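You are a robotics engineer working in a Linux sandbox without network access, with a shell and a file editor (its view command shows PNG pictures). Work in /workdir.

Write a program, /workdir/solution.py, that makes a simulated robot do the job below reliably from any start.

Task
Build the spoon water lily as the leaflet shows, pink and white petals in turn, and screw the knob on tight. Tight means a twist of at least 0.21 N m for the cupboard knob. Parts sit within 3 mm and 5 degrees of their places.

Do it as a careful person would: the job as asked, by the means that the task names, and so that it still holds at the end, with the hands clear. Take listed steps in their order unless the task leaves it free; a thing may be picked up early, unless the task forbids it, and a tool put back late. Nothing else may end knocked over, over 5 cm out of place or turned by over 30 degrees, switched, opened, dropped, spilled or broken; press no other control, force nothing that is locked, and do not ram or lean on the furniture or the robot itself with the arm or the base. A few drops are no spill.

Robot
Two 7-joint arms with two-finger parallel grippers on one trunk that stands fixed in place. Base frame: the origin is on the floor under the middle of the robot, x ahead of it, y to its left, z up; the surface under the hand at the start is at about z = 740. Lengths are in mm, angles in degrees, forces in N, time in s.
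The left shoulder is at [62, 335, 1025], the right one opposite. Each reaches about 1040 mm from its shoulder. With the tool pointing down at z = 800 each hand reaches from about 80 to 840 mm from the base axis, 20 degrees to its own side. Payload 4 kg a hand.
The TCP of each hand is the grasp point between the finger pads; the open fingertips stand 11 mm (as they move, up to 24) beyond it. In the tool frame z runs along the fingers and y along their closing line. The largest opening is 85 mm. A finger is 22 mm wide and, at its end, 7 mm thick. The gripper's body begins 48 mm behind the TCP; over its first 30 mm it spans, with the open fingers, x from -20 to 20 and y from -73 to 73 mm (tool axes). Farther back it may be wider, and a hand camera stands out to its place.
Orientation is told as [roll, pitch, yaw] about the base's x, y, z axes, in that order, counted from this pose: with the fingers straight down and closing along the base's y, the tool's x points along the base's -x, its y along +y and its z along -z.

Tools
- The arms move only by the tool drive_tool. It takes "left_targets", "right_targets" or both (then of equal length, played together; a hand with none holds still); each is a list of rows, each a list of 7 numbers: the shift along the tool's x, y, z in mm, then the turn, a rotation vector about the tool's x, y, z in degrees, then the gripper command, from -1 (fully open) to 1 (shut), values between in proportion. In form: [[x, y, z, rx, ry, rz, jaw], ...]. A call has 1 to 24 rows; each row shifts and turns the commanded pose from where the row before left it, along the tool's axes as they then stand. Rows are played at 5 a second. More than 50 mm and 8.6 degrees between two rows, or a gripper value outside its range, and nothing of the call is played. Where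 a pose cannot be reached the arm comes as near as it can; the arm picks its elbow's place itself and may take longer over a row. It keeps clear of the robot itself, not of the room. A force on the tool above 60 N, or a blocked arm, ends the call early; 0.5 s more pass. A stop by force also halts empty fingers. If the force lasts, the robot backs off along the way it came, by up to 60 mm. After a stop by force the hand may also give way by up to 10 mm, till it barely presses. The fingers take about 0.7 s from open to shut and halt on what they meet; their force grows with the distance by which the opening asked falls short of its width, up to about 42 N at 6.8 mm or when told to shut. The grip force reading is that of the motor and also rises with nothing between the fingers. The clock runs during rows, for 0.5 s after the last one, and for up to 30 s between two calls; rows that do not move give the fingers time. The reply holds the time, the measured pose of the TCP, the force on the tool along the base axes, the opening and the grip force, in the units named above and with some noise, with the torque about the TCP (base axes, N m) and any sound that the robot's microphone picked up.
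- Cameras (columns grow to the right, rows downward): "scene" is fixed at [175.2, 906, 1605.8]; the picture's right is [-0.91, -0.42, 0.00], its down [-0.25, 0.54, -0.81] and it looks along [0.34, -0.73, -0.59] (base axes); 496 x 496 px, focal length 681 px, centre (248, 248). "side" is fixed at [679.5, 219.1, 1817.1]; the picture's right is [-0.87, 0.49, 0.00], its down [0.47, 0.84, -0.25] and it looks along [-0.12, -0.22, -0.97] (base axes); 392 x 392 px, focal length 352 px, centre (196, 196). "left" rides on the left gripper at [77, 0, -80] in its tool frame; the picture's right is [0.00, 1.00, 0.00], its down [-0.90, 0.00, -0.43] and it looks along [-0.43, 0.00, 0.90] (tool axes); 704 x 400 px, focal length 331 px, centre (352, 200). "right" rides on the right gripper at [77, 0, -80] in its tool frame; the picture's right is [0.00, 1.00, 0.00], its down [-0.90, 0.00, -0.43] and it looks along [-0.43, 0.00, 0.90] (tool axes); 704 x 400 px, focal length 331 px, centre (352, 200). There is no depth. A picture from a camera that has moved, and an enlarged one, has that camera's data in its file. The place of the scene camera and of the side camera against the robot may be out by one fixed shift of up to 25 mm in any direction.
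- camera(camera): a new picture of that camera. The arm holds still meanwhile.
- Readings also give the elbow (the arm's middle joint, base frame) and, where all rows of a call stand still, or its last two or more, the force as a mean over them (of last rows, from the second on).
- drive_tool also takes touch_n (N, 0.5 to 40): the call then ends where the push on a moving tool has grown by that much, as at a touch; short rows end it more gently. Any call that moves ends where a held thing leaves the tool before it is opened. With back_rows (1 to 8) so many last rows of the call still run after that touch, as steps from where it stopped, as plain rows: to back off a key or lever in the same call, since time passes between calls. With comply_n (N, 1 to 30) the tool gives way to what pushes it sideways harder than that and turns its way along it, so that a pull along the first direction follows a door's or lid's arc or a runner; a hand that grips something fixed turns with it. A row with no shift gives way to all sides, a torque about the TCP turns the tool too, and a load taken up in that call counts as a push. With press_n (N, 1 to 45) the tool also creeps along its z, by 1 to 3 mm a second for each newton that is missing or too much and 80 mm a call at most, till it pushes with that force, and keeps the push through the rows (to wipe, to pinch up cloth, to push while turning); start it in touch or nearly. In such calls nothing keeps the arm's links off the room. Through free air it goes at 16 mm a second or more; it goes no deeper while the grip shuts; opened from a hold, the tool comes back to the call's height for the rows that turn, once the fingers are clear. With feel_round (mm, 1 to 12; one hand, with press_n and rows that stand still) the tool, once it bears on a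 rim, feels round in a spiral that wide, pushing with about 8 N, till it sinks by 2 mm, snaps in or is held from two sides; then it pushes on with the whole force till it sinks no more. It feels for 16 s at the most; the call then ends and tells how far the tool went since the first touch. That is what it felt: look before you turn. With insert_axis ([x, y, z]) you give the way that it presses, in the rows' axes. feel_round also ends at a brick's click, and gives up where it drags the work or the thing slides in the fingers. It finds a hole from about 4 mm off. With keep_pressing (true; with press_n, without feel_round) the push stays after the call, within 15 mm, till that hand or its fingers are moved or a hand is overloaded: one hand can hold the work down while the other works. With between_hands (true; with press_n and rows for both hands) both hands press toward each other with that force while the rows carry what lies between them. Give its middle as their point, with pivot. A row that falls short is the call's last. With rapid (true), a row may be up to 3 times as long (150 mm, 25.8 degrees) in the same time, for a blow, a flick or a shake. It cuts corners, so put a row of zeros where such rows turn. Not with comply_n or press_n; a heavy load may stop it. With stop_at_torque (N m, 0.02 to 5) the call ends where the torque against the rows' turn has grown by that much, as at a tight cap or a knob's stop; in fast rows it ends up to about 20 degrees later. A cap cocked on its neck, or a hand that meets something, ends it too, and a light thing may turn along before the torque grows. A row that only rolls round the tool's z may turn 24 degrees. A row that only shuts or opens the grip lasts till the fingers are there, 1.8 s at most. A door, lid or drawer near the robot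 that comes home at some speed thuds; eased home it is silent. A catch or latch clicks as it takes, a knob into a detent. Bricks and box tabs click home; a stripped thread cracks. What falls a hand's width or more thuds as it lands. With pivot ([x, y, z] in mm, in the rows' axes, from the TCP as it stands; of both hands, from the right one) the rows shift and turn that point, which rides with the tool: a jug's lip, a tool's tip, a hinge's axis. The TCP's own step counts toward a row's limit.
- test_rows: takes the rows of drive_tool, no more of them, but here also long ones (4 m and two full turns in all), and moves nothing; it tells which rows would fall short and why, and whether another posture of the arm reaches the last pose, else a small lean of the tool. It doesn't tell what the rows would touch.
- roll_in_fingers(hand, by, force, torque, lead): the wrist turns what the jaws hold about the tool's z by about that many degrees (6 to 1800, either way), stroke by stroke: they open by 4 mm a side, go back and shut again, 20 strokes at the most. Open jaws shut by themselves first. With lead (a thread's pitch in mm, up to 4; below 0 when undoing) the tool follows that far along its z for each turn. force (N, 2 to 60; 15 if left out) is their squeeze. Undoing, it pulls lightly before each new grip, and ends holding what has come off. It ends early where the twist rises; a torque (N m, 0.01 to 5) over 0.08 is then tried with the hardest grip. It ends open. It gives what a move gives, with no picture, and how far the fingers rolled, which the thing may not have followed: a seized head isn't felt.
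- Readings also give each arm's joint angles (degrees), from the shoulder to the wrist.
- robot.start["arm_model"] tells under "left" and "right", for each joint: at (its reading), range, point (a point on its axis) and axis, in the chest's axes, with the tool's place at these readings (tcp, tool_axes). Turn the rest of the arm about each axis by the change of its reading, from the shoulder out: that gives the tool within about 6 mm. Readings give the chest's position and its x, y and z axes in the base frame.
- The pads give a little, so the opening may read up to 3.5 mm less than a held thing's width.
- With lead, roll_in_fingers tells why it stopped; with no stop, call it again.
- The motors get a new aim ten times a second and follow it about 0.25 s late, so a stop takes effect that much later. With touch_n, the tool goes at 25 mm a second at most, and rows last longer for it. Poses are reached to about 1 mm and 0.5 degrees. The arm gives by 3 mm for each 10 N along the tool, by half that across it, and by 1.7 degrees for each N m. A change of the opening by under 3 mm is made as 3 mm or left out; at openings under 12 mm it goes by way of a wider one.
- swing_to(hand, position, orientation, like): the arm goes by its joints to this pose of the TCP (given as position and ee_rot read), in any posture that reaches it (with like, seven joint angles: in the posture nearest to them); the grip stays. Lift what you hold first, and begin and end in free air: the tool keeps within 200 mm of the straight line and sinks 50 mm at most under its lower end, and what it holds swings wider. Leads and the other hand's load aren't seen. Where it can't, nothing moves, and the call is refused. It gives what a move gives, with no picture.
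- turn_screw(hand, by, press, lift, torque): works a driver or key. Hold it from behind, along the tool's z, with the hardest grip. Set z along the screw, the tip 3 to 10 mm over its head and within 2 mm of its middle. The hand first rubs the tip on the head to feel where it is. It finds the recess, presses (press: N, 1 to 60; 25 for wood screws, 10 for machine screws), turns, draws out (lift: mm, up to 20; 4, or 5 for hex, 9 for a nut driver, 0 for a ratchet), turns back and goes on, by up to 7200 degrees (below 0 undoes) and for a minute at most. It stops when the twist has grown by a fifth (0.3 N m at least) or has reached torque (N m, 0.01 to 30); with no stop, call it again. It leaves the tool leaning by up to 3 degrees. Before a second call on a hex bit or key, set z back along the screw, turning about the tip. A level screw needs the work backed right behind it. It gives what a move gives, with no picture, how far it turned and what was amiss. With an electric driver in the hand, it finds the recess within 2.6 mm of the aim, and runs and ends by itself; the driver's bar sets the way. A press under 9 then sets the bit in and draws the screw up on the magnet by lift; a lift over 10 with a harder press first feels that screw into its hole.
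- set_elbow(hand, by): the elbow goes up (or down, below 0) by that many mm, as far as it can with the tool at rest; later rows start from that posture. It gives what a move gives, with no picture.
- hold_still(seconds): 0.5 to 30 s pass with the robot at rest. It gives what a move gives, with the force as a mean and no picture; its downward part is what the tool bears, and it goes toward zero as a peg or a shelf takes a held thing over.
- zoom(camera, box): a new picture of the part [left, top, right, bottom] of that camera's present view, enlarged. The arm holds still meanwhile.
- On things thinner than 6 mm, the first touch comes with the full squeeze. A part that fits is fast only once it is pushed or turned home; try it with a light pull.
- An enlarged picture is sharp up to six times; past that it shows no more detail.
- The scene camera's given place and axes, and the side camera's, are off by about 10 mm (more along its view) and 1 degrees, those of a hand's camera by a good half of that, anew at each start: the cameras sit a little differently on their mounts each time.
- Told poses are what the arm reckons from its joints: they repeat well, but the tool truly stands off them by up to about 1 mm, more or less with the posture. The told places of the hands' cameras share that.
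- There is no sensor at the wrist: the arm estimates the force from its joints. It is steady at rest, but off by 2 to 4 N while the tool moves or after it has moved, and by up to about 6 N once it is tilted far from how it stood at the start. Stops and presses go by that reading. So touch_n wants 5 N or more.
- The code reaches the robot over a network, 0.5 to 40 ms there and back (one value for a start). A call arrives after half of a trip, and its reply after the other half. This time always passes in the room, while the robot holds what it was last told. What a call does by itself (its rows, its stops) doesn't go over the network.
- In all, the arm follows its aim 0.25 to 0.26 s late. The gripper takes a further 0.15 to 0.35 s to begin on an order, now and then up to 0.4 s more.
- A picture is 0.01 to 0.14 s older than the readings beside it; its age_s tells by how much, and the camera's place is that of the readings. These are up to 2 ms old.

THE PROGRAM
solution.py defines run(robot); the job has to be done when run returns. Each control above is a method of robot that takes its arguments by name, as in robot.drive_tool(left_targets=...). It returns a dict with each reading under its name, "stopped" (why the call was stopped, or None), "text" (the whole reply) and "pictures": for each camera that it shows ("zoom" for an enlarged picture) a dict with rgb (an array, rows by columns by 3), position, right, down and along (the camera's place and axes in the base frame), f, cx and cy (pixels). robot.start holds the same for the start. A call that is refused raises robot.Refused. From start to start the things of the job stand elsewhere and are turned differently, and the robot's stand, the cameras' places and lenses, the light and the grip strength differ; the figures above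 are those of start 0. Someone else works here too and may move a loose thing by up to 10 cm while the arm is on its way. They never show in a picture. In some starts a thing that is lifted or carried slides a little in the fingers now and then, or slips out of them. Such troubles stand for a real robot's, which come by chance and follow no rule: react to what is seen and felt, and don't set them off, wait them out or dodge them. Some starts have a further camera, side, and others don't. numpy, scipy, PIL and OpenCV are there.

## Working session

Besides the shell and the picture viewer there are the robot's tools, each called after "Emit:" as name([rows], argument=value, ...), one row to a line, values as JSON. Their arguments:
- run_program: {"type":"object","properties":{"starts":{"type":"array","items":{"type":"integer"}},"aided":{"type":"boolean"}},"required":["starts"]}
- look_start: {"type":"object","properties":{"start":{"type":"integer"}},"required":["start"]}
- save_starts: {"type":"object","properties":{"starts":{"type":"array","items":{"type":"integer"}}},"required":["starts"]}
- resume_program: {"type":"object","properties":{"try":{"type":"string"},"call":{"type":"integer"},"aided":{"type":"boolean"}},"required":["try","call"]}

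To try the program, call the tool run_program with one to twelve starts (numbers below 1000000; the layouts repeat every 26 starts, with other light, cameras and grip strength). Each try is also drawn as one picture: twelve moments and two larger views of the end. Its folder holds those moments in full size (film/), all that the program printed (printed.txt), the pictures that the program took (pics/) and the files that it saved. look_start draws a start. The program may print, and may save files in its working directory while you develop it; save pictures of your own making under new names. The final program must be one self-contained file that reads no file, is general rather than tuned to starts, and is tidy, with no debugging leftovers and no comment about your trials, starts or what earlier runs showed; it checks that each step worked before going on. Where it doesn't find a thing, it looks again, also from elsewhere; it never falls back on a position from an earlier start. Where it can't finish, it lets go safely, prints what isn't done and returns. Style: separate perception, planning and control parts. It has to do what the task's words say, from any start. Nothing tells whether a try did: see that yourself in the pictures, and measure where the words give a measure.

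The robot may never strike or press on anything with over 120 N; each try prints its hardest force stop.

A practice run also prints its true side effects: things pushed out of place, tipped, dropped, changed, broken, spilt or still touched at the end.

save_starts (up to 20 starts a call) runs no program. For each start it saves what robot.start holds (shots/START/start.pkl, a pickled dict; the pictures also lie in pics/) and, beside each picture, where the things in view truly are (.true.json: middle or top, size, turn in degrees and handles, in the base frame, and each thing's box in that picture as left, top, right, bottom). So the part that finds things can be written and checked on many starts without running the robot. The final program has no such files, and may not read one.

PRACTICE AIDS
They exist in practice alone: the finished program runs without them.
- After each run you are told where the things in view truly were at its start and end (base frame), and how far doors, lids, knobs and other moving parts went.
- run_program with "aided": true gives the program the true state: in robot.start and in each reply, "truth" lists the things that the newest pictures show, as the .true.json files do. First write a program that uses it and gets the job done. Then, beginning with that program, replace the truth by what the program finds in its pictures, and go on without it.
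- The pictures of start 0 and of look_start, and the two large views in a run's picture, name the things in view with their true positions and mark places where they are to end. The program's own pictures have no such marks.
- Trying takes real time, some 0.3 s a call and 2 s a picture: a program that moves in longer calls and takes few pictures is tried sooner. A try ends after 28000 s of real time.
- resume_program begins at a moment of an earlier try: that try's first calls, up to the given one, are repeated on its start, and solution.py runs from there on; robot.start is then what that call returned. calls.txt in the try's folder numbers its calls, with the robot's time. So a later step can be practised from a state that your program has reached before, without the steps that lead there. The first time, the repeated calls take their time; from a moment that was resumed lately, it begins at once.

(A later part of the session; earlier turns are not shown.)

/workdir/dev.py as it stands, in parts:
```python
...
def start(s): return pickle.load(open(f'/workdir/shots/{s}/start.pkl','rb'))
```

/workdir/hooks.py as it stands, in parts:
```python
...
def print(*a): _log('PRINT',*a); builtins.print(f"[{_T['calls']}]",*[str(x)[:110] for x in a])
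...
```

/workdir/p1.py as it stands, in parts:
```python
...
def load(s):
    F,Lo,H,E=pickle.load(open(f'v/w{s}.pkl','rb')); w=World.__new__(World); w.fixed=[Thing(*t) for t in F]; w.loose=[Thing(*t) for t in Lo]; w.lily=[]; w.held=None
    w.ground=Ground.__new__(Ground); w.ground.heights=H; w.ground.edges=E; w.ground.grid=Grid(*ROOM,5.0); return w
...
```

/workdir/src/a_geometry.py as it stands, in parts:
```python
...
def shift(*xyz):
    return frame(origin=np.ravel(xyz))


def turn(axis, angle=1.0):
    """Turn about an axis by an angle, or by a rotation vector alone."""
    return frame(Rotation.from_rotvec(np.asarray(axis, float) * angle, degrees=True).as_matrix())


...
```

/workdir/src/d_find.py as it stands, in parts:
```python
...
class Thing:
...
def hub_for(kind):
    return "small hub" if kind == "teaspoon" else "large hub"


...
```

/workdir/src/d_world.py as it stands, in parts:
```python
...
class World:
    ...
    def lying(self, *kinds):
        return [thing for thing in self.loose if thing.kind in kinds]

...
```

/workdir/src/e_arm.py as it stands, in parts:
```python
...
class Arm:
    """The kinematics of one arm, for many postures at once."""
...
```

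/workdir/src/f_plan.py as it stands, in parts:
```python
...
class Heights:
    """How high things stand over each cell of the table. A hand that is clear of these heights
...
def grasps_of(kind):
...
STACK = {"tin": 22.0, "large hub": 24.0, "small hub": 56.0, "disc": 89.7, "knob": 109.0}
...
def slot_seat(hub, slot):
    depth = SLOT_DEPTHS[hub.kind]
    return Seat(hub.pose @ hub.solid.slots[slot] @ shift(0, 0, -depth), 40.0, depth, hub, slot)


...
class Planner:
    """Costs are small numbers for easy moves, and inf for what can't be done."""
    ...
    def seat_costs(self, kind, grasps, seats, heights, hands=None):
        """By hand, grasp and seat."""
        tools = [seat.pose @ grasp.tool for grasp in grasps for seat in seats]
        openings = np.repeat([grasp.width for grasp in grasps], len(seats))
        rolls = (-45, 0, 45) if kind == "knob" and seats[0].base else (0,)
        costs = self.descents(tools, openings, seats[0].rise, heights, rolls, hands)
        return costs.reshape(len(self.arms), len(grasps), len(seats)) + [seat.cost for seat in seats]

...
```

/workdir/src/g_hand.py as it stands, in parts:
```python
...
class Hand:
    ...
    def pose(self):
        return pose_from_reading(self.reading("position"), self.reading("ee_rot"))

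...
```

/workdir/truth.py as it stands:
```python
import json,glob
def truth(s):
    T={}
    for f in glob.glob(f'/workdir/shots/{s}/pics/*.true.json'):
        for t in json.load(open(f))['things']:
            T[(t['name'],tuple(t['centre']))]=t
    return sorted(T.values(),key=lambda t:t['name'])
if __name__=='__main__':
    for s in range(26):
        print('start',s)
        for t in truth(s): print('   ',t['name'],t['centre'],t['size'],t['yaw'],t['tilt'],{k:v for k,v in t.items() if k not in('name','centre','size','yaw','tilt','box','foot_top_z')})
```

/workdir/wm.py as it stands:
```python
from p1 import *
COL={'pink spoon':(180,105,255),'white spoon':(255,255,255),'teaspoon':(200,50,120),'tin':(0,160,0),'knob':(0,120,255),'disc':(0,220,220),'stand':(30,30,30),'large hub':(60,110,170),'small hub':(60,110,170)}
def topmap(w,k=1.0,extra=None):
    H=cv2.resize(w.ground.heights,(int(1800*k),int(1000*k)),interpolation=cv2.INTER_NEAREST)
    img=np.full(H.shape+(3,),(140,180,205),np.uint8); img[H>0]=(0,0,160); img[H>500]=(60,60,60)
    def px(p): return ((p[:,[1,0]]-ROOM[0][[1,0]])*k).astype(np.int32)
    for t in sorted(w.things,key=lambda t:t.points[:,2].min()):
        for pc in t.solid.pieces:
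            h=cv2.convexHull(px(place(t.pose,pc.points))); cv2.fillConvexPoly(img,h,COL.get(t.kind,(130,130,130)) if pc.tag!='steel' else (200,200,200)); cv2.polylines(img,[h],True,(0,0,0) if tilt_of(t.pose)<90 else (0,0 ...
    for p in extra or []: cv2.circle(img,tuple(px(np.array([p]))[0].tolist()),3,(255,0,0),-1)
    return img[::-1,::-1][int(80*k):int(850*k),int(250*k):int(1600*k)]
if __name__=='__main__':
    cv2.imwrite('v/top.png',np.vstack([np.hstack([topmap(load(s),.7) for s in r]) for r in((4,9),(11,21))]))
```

```bash
cd /workdir; cat src/h_skills.py; cat hooks.py
```

```text
# ======================================================================================
# Control: getting about and looking round
# ======================================================================================

class Mover:
    """Moves one hand at a time over the table; the other one waits at its side."""

    # for each hand: y of the camera, and y of the middle of its picture
    STATIONS = {"right": ((-390, -465), (-220, -240), (-40, -40)), "left": ((470, 520), (280, 295), (100, 100))}
    # height, yaw, and the angles aside and up at which a thing shows
    ORBIT = ((245, 90, 0, 0), (245, 80, 28, 12), (420, 0, 0, 15), (245, 0, 28, 12), (245, 0, -28, 12),
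             (245, -75, 0, 15))

    def __init__(self, robot):
        readings = dict(robot.start)
        self.hands = {name: Hand(robot, name, readings) for name in PARKED}
        self.world, self.hand = World(), self.hands["left"]
        self.planner = Planner(self.world, {name: hand.arm for name, hand in self.hands.items()})

    def router(self):
        body = hand_points(round(self.hand.opening), True)
        if self.world.held:
            body = np.vstack([body, self.world.held.points])
        return Router(self.hand.arm, body, self.planner.heights())

    def rise(self):
        """Lifts the hand to cruising height."""
        top = self.router().overhead([self.hand.pose])
        self.hand.move(top[0] if top else raised(self.hand.pose, 60))

    def travel(self, *path):
        """Brings the hand to cruising height over the beginning of a path."""
        self.rise()
        router = self.router()
        top = router.overhead(path)
        postures = top and router.swings(self.hand.posture, top[1])
        expect(postures, "the arm finds no way there")
        for posture in postures[:-1]:
            self.hand.swing(posture)
        self.hand.swing(postures[-1], top[0])

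    def lower(self, tool):
        self.hand.move(tool, pace=10, touch_n=14)

    def go_to_best(self, tools, costs=0.0):
        """Goes to the best of some poses in the free air; returns whether it reaches any."""
        tool = self.router().nearest(tools, self.hand.posture, costs)
        if tool is not None:
            self.travel(tool)
        return tool is not None

    def park(self):
        place_at_side = shift(PARKED[self.hand.name])
        if np.linalg.norm((place_at_side - self.hand.pose)[:3, 3]) > 10:
            expect(self.go_to_best([place_at_side @ turn(Z, yaw) @ TOOL_DOWN for yaw in (-90, 90, 180)]),
                   "the hand can't be parked")

    def use(self, name):
        if name != self.hand.name:
            self.park()
            self.hand = self.hands[name]

    def station_view(self, y, middle):
        camera = camera_pose([520, y, TABLE + 410], [600, middle, TABLE], self.hand.side * Y)
        self.travel(camera @ inverse(CAMERA_MOUNT))
        return self.hand.look_sharply()

    def calibrate(self):
        """Measures where the camera sits on the hand, by looking at one thing with the wrist turned many ways."""
        for station in self.STATIONS[self.hand.name][1:] * 2:
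            view = self.station_view(*station)
            found = [thing for thing, _ in sightings(view, ["pink spoon", "teaspoon", "large hub", "small hub"], [])]
            found.sort(key=lambda thing: np.linalg.norm(thing.centre[:2] - [540, 200 * self.hand.side]) / 800
                       - thing.score)
            if found and self.calibrate_on(found[0]):
                return
        raise Setback(f"the {self.hand.name} camera could not be calibrated")

    def calibrate_on(self, thing):
        hand, marks, miss = self.hand, [], np.inf
        for height, yaw, aside, up in self.ORBIT:
            if self.go_to_best([looking_down(thing.centre, height, hand.side * yaw - 90, hand.side * aside, up)]):
                view = hand.look(thing.points, 25)
                guesses = [shift(offset) @ thing.pose for offset in corners((-10, 0, 10), (-10, 0, 10), [0])]
                fit = best_fit(thing.solid, guesses, [view], [8, 8, 8, 2, 2, 4], (3, 1.5, 0.8, 0.4, 0.3))
                if fit.score > FOUND:
                    seen = inverse(view.camera) @ fit.pose
                    marks.append((view.tool, place(seen, centre_of(thing.kind))))
                    hand.mount, miss = fit_mount(marks)
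                    thing.pose = view.tool @ hand.mount @ seen
        if len(marks) < len(self.ORBIT) - 1 or miss > 0.7:
            hand.mount = CAMERA_MOUNT
        return hand.mount is not CAMERA_MOUNT

    def survey(self):
        views = []
        for name, stations in self.STATIONS.items():
            self.use(name)
            self.rise()
            self.hand.grip(WIDEST)
            if self.hand.mount is CAMERA_MOUNT:
                self.calibrate()
            views += [self.station_view(*station) for station in stations]
        self.world.survey(views)

    def view_over(self, point, height=290.0, side=None):
        """A sharp view of a point from about straight above, or from a side; None if there is none."""
        self.rise()
        if not self.world.held:
            self.hand.grip(WIDEST)
        inward = unit((self.hand.arm.shoulder - point) * [1, 1, 0])
        top = point + height * Z + (0 if side is None else place(turn(Z, side), 0.45 * height * X))
        options = list(itertools.product((0, 60, 120, 200), range(0, 360, 45)))
        tools = [camera_pose(top + back * inward, point, turn(Z, yaw)[:3, 0]) @ turn(X, -10) @ inverse(CAMERA_MOUNT)
                 for back, yaw in options]
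        return self.hand.look_sharply() if self.go_to_best(tools, np.array(options)[:, 0] / 200) else None

    def look_over(self, point, height=290.0, side=None):
        view = self.view_over(point, height, side)
        if view:
            self.world.review([view])

    def load(self):
        """The held thing as something that may stand before the lens."""
        held = self.world.held
        return [(held.solid, self.hand.pose @ held.pose)] if held else []

    def find_lily(self):
        for side in (None, 180, 90, -90):
            view = self.view_over(self.world.crown.centre, 330, side)
            if view and self.world.follow_lily([view], self.load()):
                return
        raise Setback("the lily is nowhere to be seen")


# ======================================================================================
# Control: taking parts, building them in and putting them down
# ======================================================================================

class Handler(Mover):
    HOVER, NEAR = 35.0, 13.0

    def __init__(self, robot):
        super().__init__(robot)
        self.grasp = None
        self.gripped = None     # how the held thing sat in the fingers when it last slid or was taken
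        self.aim = None         # the tool's pose for the grasp or the seat at hand
        self.lost_at = None     # where a thing was last known to be

    def obstacles(self, *without):
        """All that may hide something from the camera at present."""
        return as_obstacles(self.world.others(*without)) + ([] if self.world.held in without else self.load())

    def lose(self, thing, why):
        self.lost_at = thing.centre
        self.world.loose.remove(thing)
        raise Setback(f"the {thing.kind} {why}")

    def take(self, pick):
        self.use(pick.hand)
        hand, world, thing, grasp = self.hand, self.world, pick.thing, pick.grasp
        planned, self.aim = self.planner.pick_cost(hand.name, thing, grasp), thing.pose @ grasp.tool
        self.rise()
        hand.grip(WIDEST)
        self.travel(raised(thing.pose @ grasp.tool, self.HOVER), thing.pose @ grasp.tool)
        self.lost_at = thing.centre
        world.review([hand.look()])
        expect(thing in world.loose, f"the {thing.kind} is no longer where it was")
        hand.grip(grasp.opening)
        self.close_in(thing, grasp)
        expect(self.planner.pick_cost(hand.name, thing, grasp) < max(planned + 1, Planner.DETOUR),
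               f"there is less room round the {thing.kind} than it seemed")
        tool = thing.pose @ grasp.tool
        hand.settle(grasp.backed(tool, 8), fingertip(grasp.width) * Z)
        hand.line(tool, pace=2, still=1, touch_n=7)
        if np.linalg.norm((hand.pose - tool)[:3, 3]) > 2.5:
            self.lose(thing, "can't be reached: the fingers met something")
        hand.grip(0)
        if not -3.5 < hand.opening - grasp.width < 2.5:
            hand.grip(grasp.opening)
            hand.move(grasp.backed(hand.pose, self.NEAR))
            self.lose(thing, "is not between the fingers as it should be")
        world.loose.remove(thing)
        self.grasp, self.gripped, self.aim = grasp, inverse(hand.pose) @ thing.pose, None
        world.held = Thing(thing.kind, self.gripped)
        hand.move(raised(hand.pose, self.HOVER), pace=15)
        self.check_hold()

    def close_in(self, thing, grasp):
        """Comes down to just before a thing, measuring it on the way."""
        self.lower(raised(grasp.backed(thing.pose @ grasp.tool, self.NEAR), self.HOVER - self.NEAR))
        views = [self.hand.look(thing.points, 10)]
        seen = refit_lying(thing, views[0], views, (2, 1, 0.5, 0.3), self.world.others(thing))
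        if seen.score < FOUND:
            self.lose(thing, "is no longer where it was")
        if "spoon" in thing.kind and gap_between(thing, seen.pose) > 8:
            thing.pose = seen.pose
            raise Setback(f"the {thing.kind} lies otherwise than it seemed")
        thing.pose = seen.pose if "spoon" in thing.kind else shift((seen.pose - thing.pose)[:3, 3]) @ thing.pose
        self.lower(grasp.backed(thing.pose @ grasp.tool, self.NEAR))
        views.append(self.hand.look(thing.points))
        if fit_solid(thing.solid, thing.pose, views[1:], lying_slack(thing.kind, 1), (1, 0.5),
                     self.obstacles(thing)).score < 0.35:
            self.lose(thing, "is no longer where it was")
        thing.pose = fit_solid(thing.solid, thing.pose, views, lying_slack(thing.kind, 1.5), (1.5, 0.7, 0.4, 0.3),
                               self.obstacles(thing)).pose

    def check_hold(self):
        """Measures how the held thing sits in the fingers."""
        hand, held = self.hand, self.world.held
        view = hand.look(place(hand.pose, held.points), 8)
        expect(self.is_holding(), f"the {held.kind} has slipped out")
        tips = shift(0, 0, fingertip(self.grasp.width) - 3)
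        for shifts, angles in (([0], [0]), ((-5, 0, 5), (-24, -12, 0, 12, 24))):
            guesses = [hand.pose @ shift(x, 0, z) @ tips @ turn(Y, angle) @ inverse(tips) @ self.gripped
                       for x, z, angle in itertools.product(shifts, shifts, angles)]
            fit = best_fit(held.solid, guesses, [view], [2, 2, 2, 3, 4, 3], (2, 1, 0.5, 0.3), self.obstacles(held))
            if fit.score > 0.65:
                break
        expect(fit.score > 0.35, f"the {held.kind} is hard to see in the fingers")
        held.pose = inverse(hand.pose) @ fit.pose
        if gap_between(held, self.gripped) > 2.5:
            self.gripped = held.pose

    def is_holding(self):
        return self.hand.opening > max(self.grasp.width - 5, 1.0)

    def tool_for(self, seat, height=0.0):
        return raised(seat.pose, height) @ inverse(self.world.held.pose)

    def height_over(self, seat):
        return (self.hand.pose @ self.world.held.pose - seat.pose)[2, 3]

    def choose_seat(self, seats):
        return self.planner.best_seat(self.hand.name, self.world.held, self.grasp.width, seats)

    def let_go(self, rise):
        """Opens the fingers and backs away; returns the thing at the place where it was left."""
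        hand, thing = self.hand, Thing(self.world.held.kind, self.hand.pose @ self.world.held.pose)
        hand.grip(max(self.grasp.width + 6, 14))
        self.world.held, self.lost_at = None, thing.centre
        hand.move(self.grasp.backed(hand.pose, self.NEAR), pace=5)
        hand.move(raised(hand.pose, rise - self.NEAR), pace=15)
        return thing

    def put_down(self, wanted):
        """Lays the held thing on a free spot, so that it can be taken anew for a wanted seat."""
        kind = self.world.held.kind
        seat = self.choose_seat(self.planner.resting_seats(kind, wanted, self.planner.heights()))
        expect(seat, f"there is no place to put the {kind} down")
        self.travel(self.tool_for(seat, seat.rise), self.tool_for(seat))
        self.lower(self.tool_for(seat, seat.rise))
        self.check_hold()
        self.hand.move(self.tool_for(seat, 10), pace=10, touch_n=10)
        self.hand.line(self.tool_for(seat, 0.3), pace=2, still=1, touch_n=6)
        thing = self.let_go(self.HOVER)
        self.look_over(thing.centre)

    def peek(self, seat):
        """Looks past the held thing at the place where it is to go in."""
        hand, base, router = self.hand, seat.base, self.router()
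        top = router.overhead([self.tool_for(seat, seat.rise), self.tool_for(seat)])
        expect(top, "the arm finds no way to the lily")
        mouth = place(seat.pose, ring(5, seat.entry, 8))
        body = place(base.pose, base.solid.pieces[0].points[::3]) + 3 * Z
        offsets = np.vstack([np.zeros(3), *(ring(radius, 0, 8) for radius in (30, 55, 80))])
        costs = []
        for offset in offsets:
            view = hand.view_from(hand.lens, shift(offset) @ top[0])
            others = [(self.world.held.solid, view.tool @ self.world.held.pose)]
            costs.append(np.linalg.norm(offset) / 150 - 2 * view.shows(body, others, 3).mean()
                         - 2 * view.shows(mouth, others + as_obstacles(self.world.built("large hub", "small hub")), -0.5).mean())
        expect(self.go_to_best([shift(offset) @ top[0] for offset in offsets], np.array(costs)),
               "the arm finds no way to the lily")
        view = hand.look(base.points, 10)
        self.measure_base(base, [view], 3.0)

    def measure_base(self, base, views, doubt):
        slack = doubt * np.array([1, 1, 0.3, 0.05, 0.05, 1.5])
        fit = fit_solid(base.solid, base.pose, views, slack, (doubt, 1, 0.5, 0.3), self.obstacles(base))
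        if fit.score < 0.45:
            self.find_lily()
            raise Setback(f"the {base.kind} is not where it was")
        self.world.move_lily(base, fit.pose)

    def seat_now(self, slots):
        """The best seat for the held part, rather in one of these slots."""
        seats = seats_for(self.world.held.kind, self.world)
        for seat in seats:
            seat.cost = 0.0 if seat.slot in slots else 3.0
        return self.choose_seat(seats)

    def build_in(self, wanted):
        """Puts the held part into the lily; returns whether it can be brought there as it is held."""
        slots = [seat.slot for seat in wanted]
        seat = self.seat_now(slots)
        if seat:
            self.peek(seat)
            self.check_hold()
            seat = self.seat_now([seat.slot])
        if not seat or (self.world.held.kind == "knob" and not self.holds_squarely()):
            return False
        self.aim = self.tool_for(seat)
        self.approach(seat)
        seat = self.insert(seat)
        if self.world.held.kind == "knob":
            self.screw_on(seat)
        else:
            self.confirm(self.let_go(self.HOVER), seat)
        return True

    def holds_squarely(self):
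        """Whether the held part's axis is that of the tool."""
        pose = self.world.held.pose
        return np.linalg.norm(pose[:2, 3]) < 1.5 and tilt_of(pose) > 176

    def approach(self, seat):
        hover = self.tool_for(seat, seat.rise)
        top = self.router().overhead([hover, self.tool_for(seat)])
        expect(top, "the arm finds no way to the lily")
        if np.linalg.norm(rotation_vector(inverse(self.hand.pose) @ top[0])) < 15:
            self.hand.move(top[0], pace=20)
        else:
            self.travel(hover, self.tool_for(seat))
        self.lower(hover)

    def insert(self, seat):
        """Brings the held part down into its seat; returns that seat as last measured."""
        hand, held, base = self.hand, self.world.held, seat.base
        for attempt in range(3):
            self.check_hold()
            if seat.slot is not None:
                self.measure_base(base, [hand.look(base.points)], 1.0)
                seat = slot_seat(base, seat.slot)
            hand.move(self.tool_for(seat, seat.entry + 3), pace=10, touch_n=10)
            hand.settle(self.tool_for(seat, seat.entry + 3), held.pose[:3, 3])
            hand.line(self.tool_for(seat, -4), pace=3, touch_n=7)
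            expect(self.is_holding(), f"the {held.kind} has slipped out")
            if attempt and self.height_over(seat) > 1.5:
                hand.play([[0] * 6] * 5, press_n=8, feel_round=3, insert_axis=(-hand.pose[2, :3]).tolist())
            if self.height_over(seat) < 1.5:
                return seat
            hand.move(raised(hand.pose, seat.rise - self.height_over(seat)), pace=8)
        raise Setback(f"the {held.kind} does not go in")

    def confirm(self, thing, seat):
        """Checks that a part has stayed in its seat."""
        fit = fit_solid(thing.solid, seat.pose, [self.hand.look(thing.points)], [1.5, 1.5, 1.5, 2, 3, 3],
                        (2, 1, 0.5, 0.3), self.obstacles())
        off = inverse(seat.pose) @ fit.pose
        expect(fit.score > 0.35 and np.linalg.norm(off[:3, 3]) < 3 and tilt_of(off) < 6,
               f"the {thing.kind} does not sit in its place")
        thing.pose = fit.pose if seat.slot is not None else seat.pose @ turn(Z, heading(off[:, 0]))
        self.world.lily.append(thing)

    def screw_on(self, seat):
        """Turns the knob down till it is tight."""
        hand, knob = self.hand, self.world.held.pose
        for _ in range(6):
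            if hand.roll(by=1800, force=15, torque=0.3, lead=1.0):
                break
        for _ in range(3):
            twist = self.try_twist()
        thing = self.let_go(self.HOVER)
        self.confirm(thing, Seat(raised(seat.pose, -7) @ turn(Z, heading((inverse(seat.pose) @ thing.pose)[:, 0])), 0))

    def try_twist(self):
        """Turns the knob on with the hardest grip; returns the twist that it then withstands."""
        hand = self.hand
        hand.grip(0)
        hand.play([[0, 0, 0, 0, 0, 1]] * 12, stop_at_torque=0.25)
        hand.rest(1.0)
        loaded = hand.twist
        hand.grip(self.grasp.opening)
        hand.rest(1.0)
        return hand.twist - loaded
import pickle,time,os,traceback,builtins,zlib,base64
_S=pickle.loads(zlib.decompress(base64.b64decode(_RESUME))) if _RESUME else None
np.set_printoptions(precision=2,suppress=True,linewidth=200)
_LOG=open('log.txt','w'); _T={'calls':_S['calls'] if _S else 0,'job':None,'n':0,'fit':None}
def _log(*a):
    j=_T['job']; builtins.print(f"[{_T['calls']} {j.hand.readings['time_s'] if j else 0:.0f}s]",*a,file=_LOG,flush=True)
def print(*a): _log('PRINT',*a); builtins.print(f"[{_T['calls']}]",*[str(x)[:110] for x in a])
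def _pd(p): return f"{p[:3,3].round(1)} yaw{heading(p[:,0]):.1f} tilt{tilt_of(p):.1f}"
class _Robot:
    def __init__(s,r):
        s._r=r; s.start=dict(r.start); s.Refused=r.Refused
        if _S: s.start.update(arm_model=_S['start']['arm_model'],pictures={n:{**p,'rgb':np.zeros((400,704,3),np.uint8)} for n,p in _S['start']['pictures'].items()}); s.start={**_S['start'],**s.start}; s.start.update(r.hold_still(seconds=0.5) if 'left_position' not in r.start else {}) 
        _T['start']={**{k:v for k,v in s.start.items() if k not in('pictures','truth')},'pictures':{n:{a:b for a,b in p.items() if a!='rgb'} for n,p in s.start['pictures'].items() if n in('left','right')}}
    def __getattr__(s,n):
        def f(**k):
            try: r=getattr(s._r,n)(**k)
            except s.Refused as e:
                h=_T['job'].hand; _log('   REFUSED',n,e,'from',h.posture,h.pose[:3,3],{a:np.array(b) for a,b in k.items() if a in('like','position','orientation')},'other',[(o.posture,o.pose[:3,3]) for o in _T['job'].hands.values() if o is not h]); raise
            _T['calls']+=1
            if r.get('stopped') or 'sound' in str(list(r)) or n=='roll_in_fingers' or 'feel_round' in k:
                h=_T['job'].hand.name; _log('   call',n,{a:b for a,b in k.items() if a in('touch_n','press_n','feel_round','stop_at_torque')},'stopped:',str(r.get('stopped')).replace('the force on the tool changed by as much as was asked','touch').split('; the commanded')[0],{a:b for a,b in r.items() if not a.startswith(('left','right','chest')) and a not in('text','pictures','stopped','time_s','truth')},r.get(h+'_position'),r.get(h+'_force'),r.get(h+'_width'),r.get(h+'_ft_torque'))
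            return r
        return f
def _draw(view,solid,pose,tag):
    img=view.rgb[:,:,::-1].copy(); l,d,o,t=solid.visible_edges(place(inverse(pose),view.eye),1.5); P=place(pose,l)
    for u in view.project(P[view.shows(P)]): cv2.circle(img,(int(u[0]*16),int(u[1]*16)),10,(0,255,0),-1,cv2.LINE_AA,4)
    os.makedirs('fit',exist_ok=True); cv2.imwrite(f"fit_{_T['calls']:04d}_{tag}.jpg",img,[1,80])
_fs,_bf=fit_solid,best_fit
def fit_solid(solid,pose,views,*a,**k):
    f=_fs(solid,pose,views,*a,**k); _T['fit']=(solid,views[-1],f); return f
def best_fit(solid,poses,views,*a,**k):
    f=_bf(solid,poses,views,*a,**k); _T['fit']=(solid,views[-1],f); return f
def _wrap(cls,name,before=None,after=None,pic=False):
    old=getattr(cls,name)
    def f(s,*a,**k):
        b=before(s,*a,**k) if before else None; t=time.process_time()
        try: r=old(s,*a,**k)
        except Setback:
            if pic and _T['fit']: so,v,ft=_T['fit']; _draw(v,so,ft.pose,name+'_FAIL'); _log('  ',name,'FAIL score %.2f n%d'%(ft.score,ft.count),_pd(ft.pose))
            raise
        sc=''
        if pic: so,v,ft=_T['fit']; sc='score %.2f n%d'%(ft.score,ft.count); _draw(v,so,ft.pose,name)
        if after: _log('  ',name,after(s,b,r,*a,**k),sc,'cpu%.0f'%(time.process_time()-t) if time.process_time()-t>3 else '')
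        return r
    setattr(cls,name,f)
def _dd(a,b): d=inverse(a)@b; return f"d={d[:3,3]} r={rotation_vector(d).round(1)}"
def _gd(g,T): u=-g.tool[:3,2]; return 'pitch%.0f roll%.0f w%.0f lean%.0f'%(np.degrees(np.arctan2(u[0],u[2])),np.degrees(np.arcsin(u[1])),g.width,angle_between(T[:3,2],-Z))
def _state(j):
    w=j.world; pickle.dump({'fixed':[(t.kind,t.pose,t.score) for t in w.fixed],'loose':[(t.kind,t.pose,t.score) for t in w.loose],'lily':[(t.kind,t.pose,t.score) for t in w.lily],'H':w.ground.heights.astype(np.int16),'E':w.ground.edges,'mounts':{n:h.mount for n,h in j.hands.items()},'hand':j.hand.name,'start':_T['start']},open(f"state_{_T['calls']:04d}.pkl",'wb'))
_wrap(Job,'take',lambda s,p:(_log('TAKE',p.hand,p.thing.kind,_pd(p.thing.pose),_gd(p.grasp,p.thing.pose@p.grasp.tool),'direct' if p.direct else 'RELAY','slot',p.seats[0].slot,'cost %.1f'%p.cost),_state(s)),lambda s,b,r,p:f'width {s.hand.opening}')
_wrap(Job,'close_in',lambda s,t,g:t.pose,lambda s,b,r,t,g:_dd(b,t.pose),True)
_wrap(Job,'check_hold',lambda s:s.world.held.pose,lambda s,b,r:_dd(b,s.world.held.pose),True)
_wrap(Job,'measure_base',lambda s,t,*a:t.pose,lambda s,b,r,t,*a:_dd(b,t.pose),True)
_wrap(Job,'insert',None,lambda s,b,r,seat:'slot %s lean %.0f '%(r.slot,angle_between(s.hand.pose[:3,2],-Z))+_dd(r.pose,s.hand.pose@s.world.held.pose)+f' F={s.hand.force}')
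_wrap(Job,'confirm',None,lambda s,b,r,t,seat:_dd(seat.pose,_T['fit'][2].pose),True)
_wrap(Job,'put_down',None,lambda s,b,r,*a:_pd(s.world.loose[-1].pose)+f' {s.world.missing()}')
_wrap(Job,'calibrate_on',None,lambda s,b,r,t:f'{t.kind} {_pd(t.pose)} {r} {_dd(CAMERA_MOUNT,s.hand.mount)} miss {_T.get("miss")}')
_fm=fit_mount
def fit_mount(m): r=_fm(m); _T['miss']=(len(m),round(r[1],2)); return r
_wrap(Job,'survey',None,lambda s,b,r:f'missing {s.world.missing()}')
_wrap(Job,'look_over',None,lambda s,b,r,p,*a:f'{p} missing {s.world.missing()}')
_wrap(Job,'try_twist',lambda s:(s.hand.pose,s.hand.twist),lambda s,b,r:f'{r:.3f} before {b[1]:.3f} after {s.hand.twist:.3f} {_dd(b[0],s.hand.pose)}')
_wrap(Job,'find_lily',lambda s:s.world.crown.pose,lambda s,b,r:_dd(b,s.world.crown.pose),True)
_init=Job.__init__
def _i(s,r):
    _init(s,r); _T['job']=s
    if _S:
        w=s.world; w.fixed,w.loose,w.lily=([Thing(*t) for t in _S[k]] for k in('fixed','loose','lily')); w.ground.heights=_S['H'].astype(np.float32); w.ground.edges=_S['E']
        for n,h in s.hands.items(): h.mount=_S['mounts'][n]
        s.hand=s.hands[_S['hand']]; s.begin=lambda:None
Job.__init__=_i
_run=run
def run(robot):
    try: _run(_Robot(robot))
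    except Exception: _log(traceback.format_exc()); raise
    finally: _state(_T['job']); _log('END cpu %.0f'%time.process_time())
```

```bash
cd /workdir; cat x1.py; cat p1.py; cat sk.py; cat dev.py; cat st.py; cat lg.py; ls runs | tail -8
```

```text
def run(robot):
    j=Job(_Robot(robot)); h=j.hands['right']; j.hand=h; h.rest(1.0)
    A=h.pose; yaw=lambda:rotation_vector(inverse(A)@h.pose)[2]
    def show(t): _log(t,'yaw %.1f twist %.3f'%(yaw(),h.twist),h.force,h.opening)
    show('start')
    for k in range(3): h.rest(1.0); show('rest')
    for st in (0.25,0.15,0.08):
        r=h.play([[0,0,0,0,0,1]]*8,stop_at_torque=st); show(f'free {st} {bool(r)}')
    out=[]
    for sg in (-1,1,-1):
        for k in range(8): h.play([[0,0,0,0,0,sg*.7]]+[[0]*6]*3); out.append('%.1f:%.2f'%(yaw(),h.twist))
    _log('free steps',' '.join(out))
    h.line(A,still=3); show('back'); h.grip(0); h.rest(1); show('gripped')
    v=h.look(); cv2.imwrite('a.png',v.rgb[:,:,::-1]); out=[]
    for k in range(24): h.play([[0,0,0,0,0,.5]]+[[0]*6]*3); out.append('%.1f:%.2f'%(yaw(),h.twist))
    _log('gripped steps',' '.join(out)); v=h.look(); cv2.imwrite('b.png',v.rgb[:,:,::-1])
    h.grip(45); h.rest(1); show('open'); h.rest(1); show('open'); h.grip(0); h.rest(1); show('gripped'); out=[]
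    for k in range(30): h.play([[0,0,0,0,0,-.5 if k<14 else -2]]+[[0]*6]*3); out.append('%.1f:%.2f'%(yaw(),h.twist))
    _log('undo steps',' '.join(out)); v=h.look(); cv2.imwrite('c.png',v.rgb[:,:,::-1]); h.grip(45); h.rest(1); show('open')
from dev import *
import sys,time
def load(s):
    F,Lo,H,E=pickle.load(open(f'v/w{s}.pkl','rb')); w=World.__new__(World); w.fixed=[Thing(*t) for t in F]; w.loose=[Thing(*t) for t in Lo]; w.lily=[]; w.held=None
    w.ground=Ground.__new__(Ground); w.ground.heights=H; w.ground.edges=E; w.ground.grid=Grid(*ROOM,5.0); return w
def gdesc(p):
    T=p.thing.pose@p.grasp.tool; u=-p.grasp.tool[:3,2]
    return 'pitch %4.0f roll %3.0f w%2.0f lean %2.0f'%(np.degrees(np.arctan2(u[0],u[2])),np.degrees(np.arcsin(u[1])),p.grasp.width,angle_between(T[:3,2],-Z))
def sim(s,verbose=True):
    w=load(s); st=start(s); P=Planner(w,{h:Arm(st,h) for h in('left','right')}); busy='left'
    stand,=w.lying('stand'); w.loose.remove(stand); w.lily.append(stand); out=[]; t0=time.time()
    for kinds in(['tin'],['large hub'],['pink spoon','white spoon'],['small hub'],['teaspoon'],['disc'],['knob']):
        for n in range(24):
            if not w.lying(*kinds): break
            t=time.time(); p=(w.built('large hub') and P.clearing_pick()) or P.next_pick(kinds,busy)
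            if p is None: out.append(f'STUCK {kinds} {[t.middle.round() for t in w.lying(*kinds)]}'); print(s,' '.join(out)); pickle.dump(([(t.kind,t.pose) for t in w.loose],[(t.kind,t.pose) for t in w.lily],kinds),open(f'v/stuck{s}.pkl','wb')); return
            if verbose: print(s,p.hand[0],p.thing.kind,p.thing.middle.round(),gdesc(p),'direct' if p.direct else 'RELAY','slot',p.seats and p.seats[0].slot,'cost %.1f %.1fs'%(p.cost,time.time()-t),flush=True)
            out.append(f"{p.hand[0] if p.direct else p.hand[0].upper()+('*' if p.seats else '+'+p.thing.kind[0])+('b' if p.grasp.width>20 and 'spoon' in p.thing.kind else '')}{p.cost:.1f}")
            w.loose.remove(p.thing); busy=p.hand
            if p.direct: w.lily.append(Thing(p.thing.kind,p.seats[0].pose))
            else:
                H=P.heights(); R=P.resting_seats(p.thing.kind,p.seats); c=P.seat_costs(p.thing.kind,[p.grasp],R,H)[list(P.arms).index(p.hand),0]; k=c.argmin()
                w.loose.append(Thing(p.thing.kind,R[k-k%5 if 'spoon' in p.thing.kind else k].pose))
                if verbose: print('     to',R[k].pose[:3,3],'tilt %.0f'%tilt_of(R[k].pose))
        else: out.append('LOOP'); break
        out.append('|')
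    print(s,' '.join(out),'%.0fs'%(time.time()-t0),flush=True)
if __name__=='__main__':
    if sys.argv[1]=='v': print(len(hand_points(20)),len(hand_points(20,True)),{k:(len(grasps_of(k)),sum(g.firm for g in grasps_of(k))) for k in('pink spoon','teaspoon','tin','disc')})
    for s in sys.argv[2:]: sim(int(s),sys.argv[1]=='v')
from wm import *
def stuck(s):
    w=load(s); Lo,Li,kinds=pickle.load(open(f'v/stuck{s}.pkl','rb')); w.loose=[Thing(*t) for t in Lo]; w.lily=[Thing(*t) for t in Li]
    st=start(s); return w,Planner(w,{h:Arm(st,h) for h in('left','right')}),kinds
if __name__=='__main__':
  ims=[]
  for s in map(int,sys.argv[1:]):
    w,P,kinds=stuck(s)
    for t in w.lying(*kinds):
        G=grasps_of(t.kind); c=P.pick_costs(t,G,P.heights(t)); c0=P.pick_costs(t,G,Heights(w.ground,[])); F=[g for g in G if g.firm]; S=seats_for(t.kind,w)
        print(s,t.kind,t.pose[:3,3].round(),'tilt %.0f'%tilt_of(t.pose),'picks',np.isfinite(c).sum(1),c.min().round(1),'alone',np.isfinite(c0).sum(1),'seats',[(x.slot,round(heading(x.pose[:,0]))) for x in S],P.seat_costs(t.kind,F,S,P.heights()).min((0,1)),'stand',w.lily[0].pose[:2,3].round())
    t=w.lying(*kinds)[0]; im=topmap(w,1.5,[t.middle for t in w.lying(*kinds)]); c=((1100-t.middle[0]-80)*1.5,(900-t.middle[1]-250)*1.5)
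    im=cv2.copyMakeBorder(im,300,300,300,300,cv2.BORDER_CONSTANT); r,q=int(c[0])+300,int(c[1])+300; ims.append(im[r-290:r+290,q-290:q+290])
  mont(ims,'v/m.jpg',3,.75)
import glob,pickle
from mont import mont
exec(''.join(open(f).read() for f in sorted(glob.glob('/workdir/src/*.py'))))
np.set_printoptions(precision=2,suppress=True,linewidth=170)
def draw(view,solid,pose,col=(0,255,0),img=None,sp=1.0):
    img=view.rgb[:,:,::-1].copy() if img is None else img
    l,d,o,t=solid.visible_edges(place(inverse(pose),view.eye),sp); P=place(pose,l)
    for u in view.project(P[view.shows(P)]): cv2.circle(img,(int(u[0]*16),int(u[1]*16)),8,col,-1,cv2.LINE_AA,4)
    return img
def start(s): return pickle.load(open(f'/workdir/shots/{s}/start.pkl','rb'))
from dev import *
def state(f):
    S=pickle.load(open(f,'rb')); w=World(); w.fixed,w.loose,w.lily=([Thing(*t) for t in S[k]] for k in('fixed','loose','lily')); w.ground.heights=S['H'].astype(np.float32); w.ground.edges=S['E']
    return w,Planner(w,{h:Arm(S['start'],h) for h in('left','right')}),S
def pd(p): return f"{p[:3,3].round(1)} yaw{heading(p[:,0]):.1f} tilt{tilt_of(p):.1f}"
import sys,re,glob
# condensed log: one line a part
for d in sys.argv[1:]:
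    print('==',d); out=''
    for l in open(d+'/log.txt'):
        m=re.match(r'\[(\d+) (\d+)s\]\s+(\S+)\s*(.*)',l)
        if not m: out+='\n'+l.rstrip()[:160]; continue
        n,t,w,r=m.groups(); sc=re.search(r'score (\S+)',r); sc=sc.group(1)[1:] if sc else ''
        v=lambda k:[float(x) for x in re.search(k+r'=\[([^\]]*)\]',r).group(1).split()]
        f=lambda a:','.join('%.1f'%x for x in a); N=lambda a:sum(x*x for x in a)**.5
        if w=='TAKE':
            q=re.match(r'(\w)\w+ (.*?) \[(.*?)\] yaw(\S+) tilt(\S+) pitch(\S+) roll(\S+) w(\S+) lean(\S+) (\S+) slot (\S+) cost (\S+)',r).groups()
            out+=f"\n{n} {q[0]} {q[1].split()[0]} ({','.join(x.split('.')[0] for x in q[2].split()[:2])}) t{float(q[4]):.0f} p{q[5]} l{q[8]}{' RELAY w'+q[7] if q[9]!='direct' else ''} s{q[10][0]} c{q[11]}"
        elif 'FAIL' in r: out+=f' {w}!{sc}'
        elif w in('close_in','check_hold','measure_base'):
            big=N(v('d'))>(3 if w=='close_in' else 1.8) or N(v('r'))>(8 if w=='close_in' else 3)
            if big or float('0'+sc)<.6: out+=f" {w[:2]}{sc}[{f(v('d'))}|{f(v('r'))}]"
        elif w=='insert': out+=f" in[{f(v('d'))}]"
        elif w=='confirm': out+=f" ok{sc}[{f(v('d'))}|{N(v('r')[:2]):.1f}]"
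        elif w=='take': pass
        elif w=='call':
            if 'touch' in r.split('stopped:')[1][:70] and "'touch_n': 7" in r: out+=' T'
            else: out+=f'\n     {n} call '+re.sub(r'\s+',' ',r)[:230]
        elif w=='calibrate_on': out+='\n  cal '+re.sub(r'\s+',' ',r[r.index('tilt'):]).replace('np.float64','')
        else: out+=f'\n     {n} {t}s {w} '+re.sub(r'\s+',' ',r)[:170]
    print(out.strip('\n'))
028_start0
029_start0
030_start0
031_start0
031_start1
031_start2
031_start3
032_start2
```

```bash
cd /workdir; cat runs/032_start2/log.txt | cut -c1-700; python sk.py 5 8 9 11 17 21 2>&1 | cut -c1-330
```

```text
[1420 2182s] start yaw 0.0 twist 0.148 [ 0.1  1.4 -0.2] 46.7
[1421 2184s] rest yaw 0.0 twist 0.157 [ 0.1  1.6 -0.3] 46.7
[1422 2185s] rest yaw 0.0 twist 0.138 [ 0.1  1.4 -0.3] 46.7
[1423 2186s] rest yaw 0.0 twist 0.138 [ 0.2  1.5 -0.3] 46.7
[1424 2189s] free 0.25 False yaw 7.9 twist 0.223 [-0.5  1.3  0. ] 46.7
[1425 2191s] free 0.15 False yaw 15.9 twist 0.116 [1.  0.1 0.3] 46.7
[1426 2193s] free 0.08 False yaw 24.0 twist 0.209 [-0.2  0.6  0.5] 46.7
[1450 2224s] free steps 23.4:0.24 22.6:0.29 22.1:0.28 21.2:0.23 20.4:0.16 19.9:0.16 19.0:0.18 18.5:0.16 19.0:0.17 19.8:0.22 20.3:0.19 21.2:0.16 21.7:0.14 22.6:0.19 23.1:0.16 23.9:0.09 23.4:0.11 22.6:0.22 22.1:0.24 21.2:0.27 20.7:0.23 19.8:0.23 18.9:0.21 18.5:0.18
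[1451 2226s] back yaw -0.2 twist 0.168 [0.6 1.5 0.1] 46.7
[1453 2229s] gripped yaw -0.2 twist 0.192 [0.6 3.3 0.6] 30.7
[1479 2261s] gripped steps 0.0:0.06 0.4:-0.04 1.1:-0.01 1.4:-0.07 2.1:-0.02 2.3:-0.08 3.0:-0.04 3.6:-0.09 3.9:-0.01 4.5:-0.07 4.8:-0.08 5.4:-0.06 6.0:-0.08 6.6:-0.07 6.9:-0.01 7.4:-0.08 8.0:-0.13 8.3:-0.03 8.9:-0.08 9.4:-0.15 10.0:-0.16 10.2:-0.02 10.9:-0.05 11.4:-0.09
[1483 2265s] open yaw 11.9 twist 0.165 [0.9 1.1 0.3] 44.7
[1484 2266s] open yaw 11.9 twist 0.164 [0.8 1.3 0.3] 44.7
[1486 2269s] gripped yaw 11.9 twist 0.174 [1.3 1.1 0.5] 30.7
[1516 2308s] undo steps 11.7:0.27 11.3:0.35 10.6:0.32 10.3:0.33 9.5:0.33 9.2:0.31 8.6:0.28 8.3:0.39 7.6:0.25 7.3:0.21 6.6:0.28 6.3:0.35 5.6:0.22 5.3:0.25 3.3:0.27 1.2:0.31 -0.9:0.29 -2.8:0.28 -5.0:0.31 -6.9:0.26 -8.9:0.27 -10.8:0.30 -12.8:0.26 -14.8:0.25 -16.9:0.29 -18.9:0.25 -21.1:0.19 -23.2:0.15 -25.2:0.29 -27.2:0.28
[1520 2312s] open yaw -27.1 twist 0.240 [1.3 1.3 0.8] 44.7
5 teaspoon [ 802. -283.  744.] tilt 4 picks [0 0] inf alone [0 0] seats [(0, -75), (3, 105)] [0.4 0.4] stand [676.  -1.]
5 teaspoon [731.  33. 741.] tilt 29 picks [0 0] inf alone [84 82] seats [(0, -75), (3, 105)] [0.4 0.4] stand [676.  -1.]
8 pink spoon [729. 396. 775.] tilt 172 picks [0 0] inf alone [34  0] seats [(7, -45)] [0.4] stand [612.  19.]
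9 white spoon [649. 134. 744.] tilt 24 picks [0 0] inf alone [243  86] seats [(3, 135)] [0.4] stand [490. -51.]
11 teaspoon [ 611. -286.  741.] tilt 28 picks [ 46 196] 0.1 alone [ 46 196] seats [(5, 75)] [inf] stand [746. 124.]
17 pink spoon [695. 274. 740.] tilt 24 picks [0 0] inf alone [290  51] seats [(7, -45)] [0.48] stand [696.  75.]
21 teaspoon [ 604. -248.  761.] tilt 167 picks [ 4 26] 0.5 alone [17 39] seats [(2, 120)] [0.4] stand [625. -50.]
```

View /workdir/v/m.jpg

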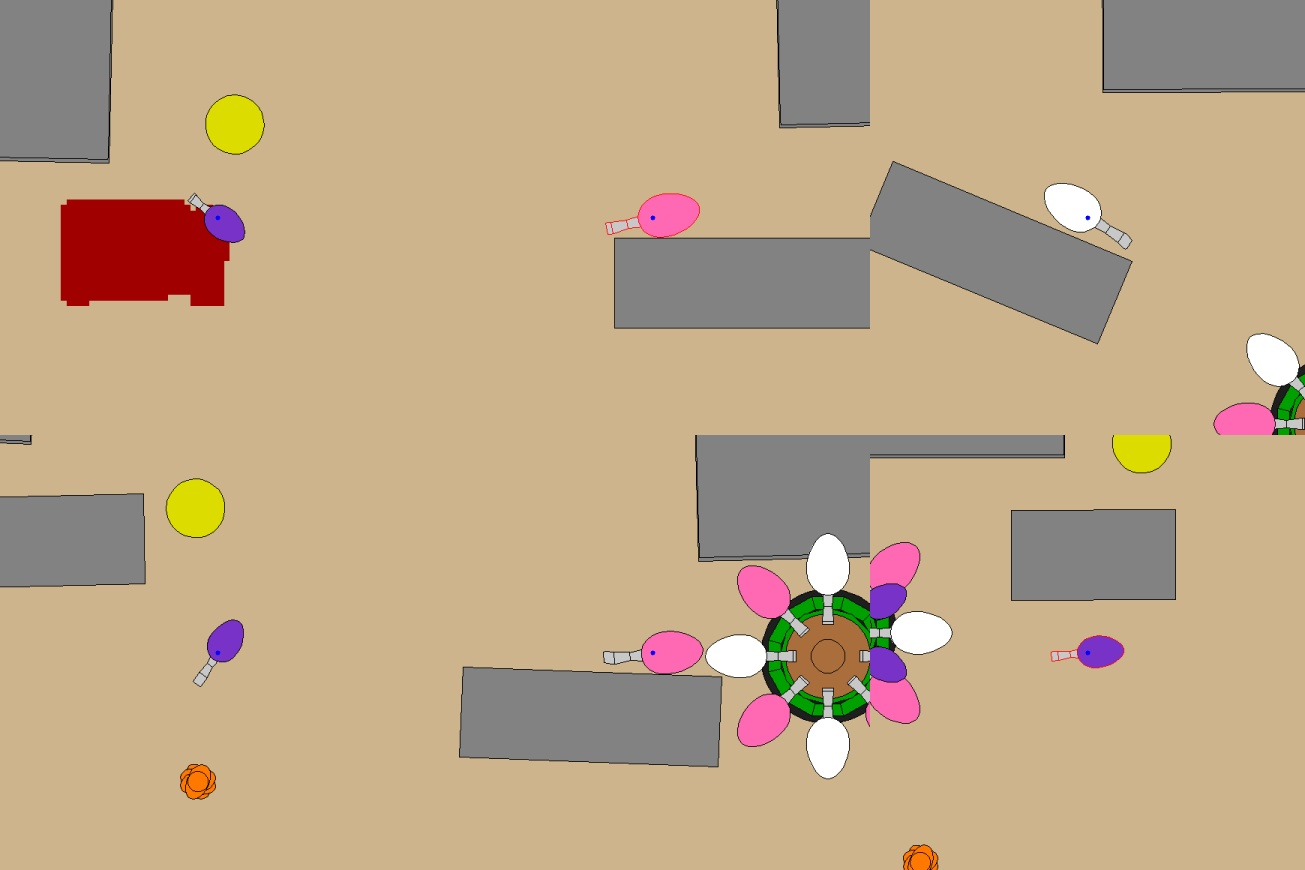

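```bash
cd /workdir; cat > q1.py <<'EOF'
from sk import *
for s in range(26):
    w=load(s); P=Planner(w,{h:Arm(start(s),h) for h in('left','right')})
    st=w.lying('stand')
    if not st: print(s,'nostand'); continue
    st=st[0]; w.loose.remove(st); w.lily=[st]; out=[]
    for back in (0,40):
      row=[]
      for kind in('pink spoon','teaspoon'):
        hk=hub_for(kind); G=[g for g in grasps_of(kind) if g.firm]
        hub=Thing(hk,shift(st.pose[:3,3]+[-back,0,STACK[hk]])); cs=[]
        S=[slot_seat(Thing(hk,hub.pose@turn(Z,a)),0) for a in range(0,360,15)]
        H=Heights(w.ground,w.fixed+[hub,Thing('stand',shift(-back,0,0)@st.pose)])
        c=(P.seat_costs(kind,G,S,H)+np.array([g.cost for g in G])[None,:,None]).min((0,1))
        row.append('%.1f@%d'%(c.max(),15*c.argmax()))
      out.append(' '.join(row))
      if c.max()<1: break
    print(s,st.pose[:2,3].round(),'leaflet x %.0f'%w.fixed[0].pose[0,3],' | '.join(out),flush=True)
EOF
python q1.py
```

```text
0 [ 654. -132.] leaflet x 772 0.4@15 0.6@0
1 [668. -66.] leaflet x 774 0.7@30 0.7@15
2 [658. -71.] leaflet x 762 0.5@30 0.6@90
3 [387.  90.] leaflet x 760 0.4@0 0.6@90
4 [579.  -6.] leaflet x 772 0.4@0 0.6@0
5 [676.  -1.] leaflet x 837 1.5@0 1.5@0 | 0.6@0 0.6@15
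6 [622.  78.] leaflet x 751 0.4@0 0.6@0
7 [638.  61.] leaflet x 750 0.5@0 0.6@30
8 [612.  19.] leaflet x 823 0.5@345 0.6@15
9 [490. -51.] leaflet x 785 0.4@0 0.6@15
10 [443.  15.] leaflet x 752 0.4@0 0.6@45
11 [746. 124.] leaflet x 833 inf@75 inf@75 | 0.8@345 1.4@315
12 [ 602. -195.] leaflet x 781 0.4@0 0.6@15
13 [641.  15.] leaflet x 785 0.7@345 0.6@315
14 [ 612. -191.] leaflet x 782 0.4@0 0.6@60
15 [389. 117.] leaflet x 781 0.4@0 0.6@60
16 [ 654. -152.] leaflet x 775 0.4@0 0.6@15
17 [696.  75.] leaflet x 786 0.9@345 1.4@300 | 0.5@0 0.6@60
18 [552.  46.] leaflet x 830 0.4@0 0.6@165
19 [623.  50.] leaflet x 776 0.5@330 0.6@45
20 [673. -34.] leaflet x 780 0.9@30 1.4@0 | 0.5@0 0.6@60
21 [625. -50.] leaflet x 780 0.5@30 0.6@15
22 [620.   2.] leaflet x 775 0.5@0 0.6@15
23 [389.  66.] leaflet x 785 0.4@0 0.6@45
24 [651.  17.] leaflet x 782 0.8@330 0.9@345
25 [592.  -9.] leaflet x 779 0.4@0 0.6@60
```

```bash
cd /workdir; cat sv.py | head -40; cat > q2.py <<'EOF'
from sk import *
ims=[]
for s,kind in((5,'short rack'),(10,'disc')):
    V=pickle.load(open(f'v/views{s}.pkl','rb')); print(type(V[0]),len(V))
EOF
python q2.py
```

```text
from p1 import *
from truth import truth
def views(s): return [View(p,t,m,fingers_solid(85)) for p,t,m in pickle.load(open(f'v/views{s}.pkl','rb'))]
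MID={'teaspoon':[28.6,0,17.5],'pink spoon':[39.6,0,20],'white spoon':[39.6,0,20],'stand':[0,0,55.5],'tin':[0,0,8],'large hub':[0,0,16],'small hub':[0,0,21.5]}
NAME={'lily stand':['stand'],'tart tin':['tin'],'soup spoon':['pink spoon','white spoon']}
def compare(s,w):
    out=[]
    for t in truth(s):
        c=[x for x in w.loose if x.kind in NAME.get(t['name'],[t['name']]) and x.kind in MID]
        if not c: continue
        d=[place(x.pose,MID[x.kind])-t['centre'] for x in c]; k=int(np.argmin(np.linalg.norm(d,axis=1))); x=c[k]
        dt=tilt_of(x.pose)-t['tilt']
        out.append((np.linalg.norm(d[k]),dt,x.kind,d[k].round(1).tolist(),t['centre'],t['tilt'],round(x.score,2)))
    return out
if __name__=='__main__':
    for s in range(26):
        w=load(s); o=compare(s,w); print(s,'med %.1f'%np.median([a[0] for a in o]),'minscore %.2f'%min(t.score for t in w.loose),[(round(a[1]),)+a[2:] for a in o if a[0]>3.5 or abs(a[1])>8],[(t.kind,round(tilt_of(t.pose))) for t in w.loose if tilt_of(t.pose)>40])
<class 'tuple'> 6
<class 'tuple'> 6
```

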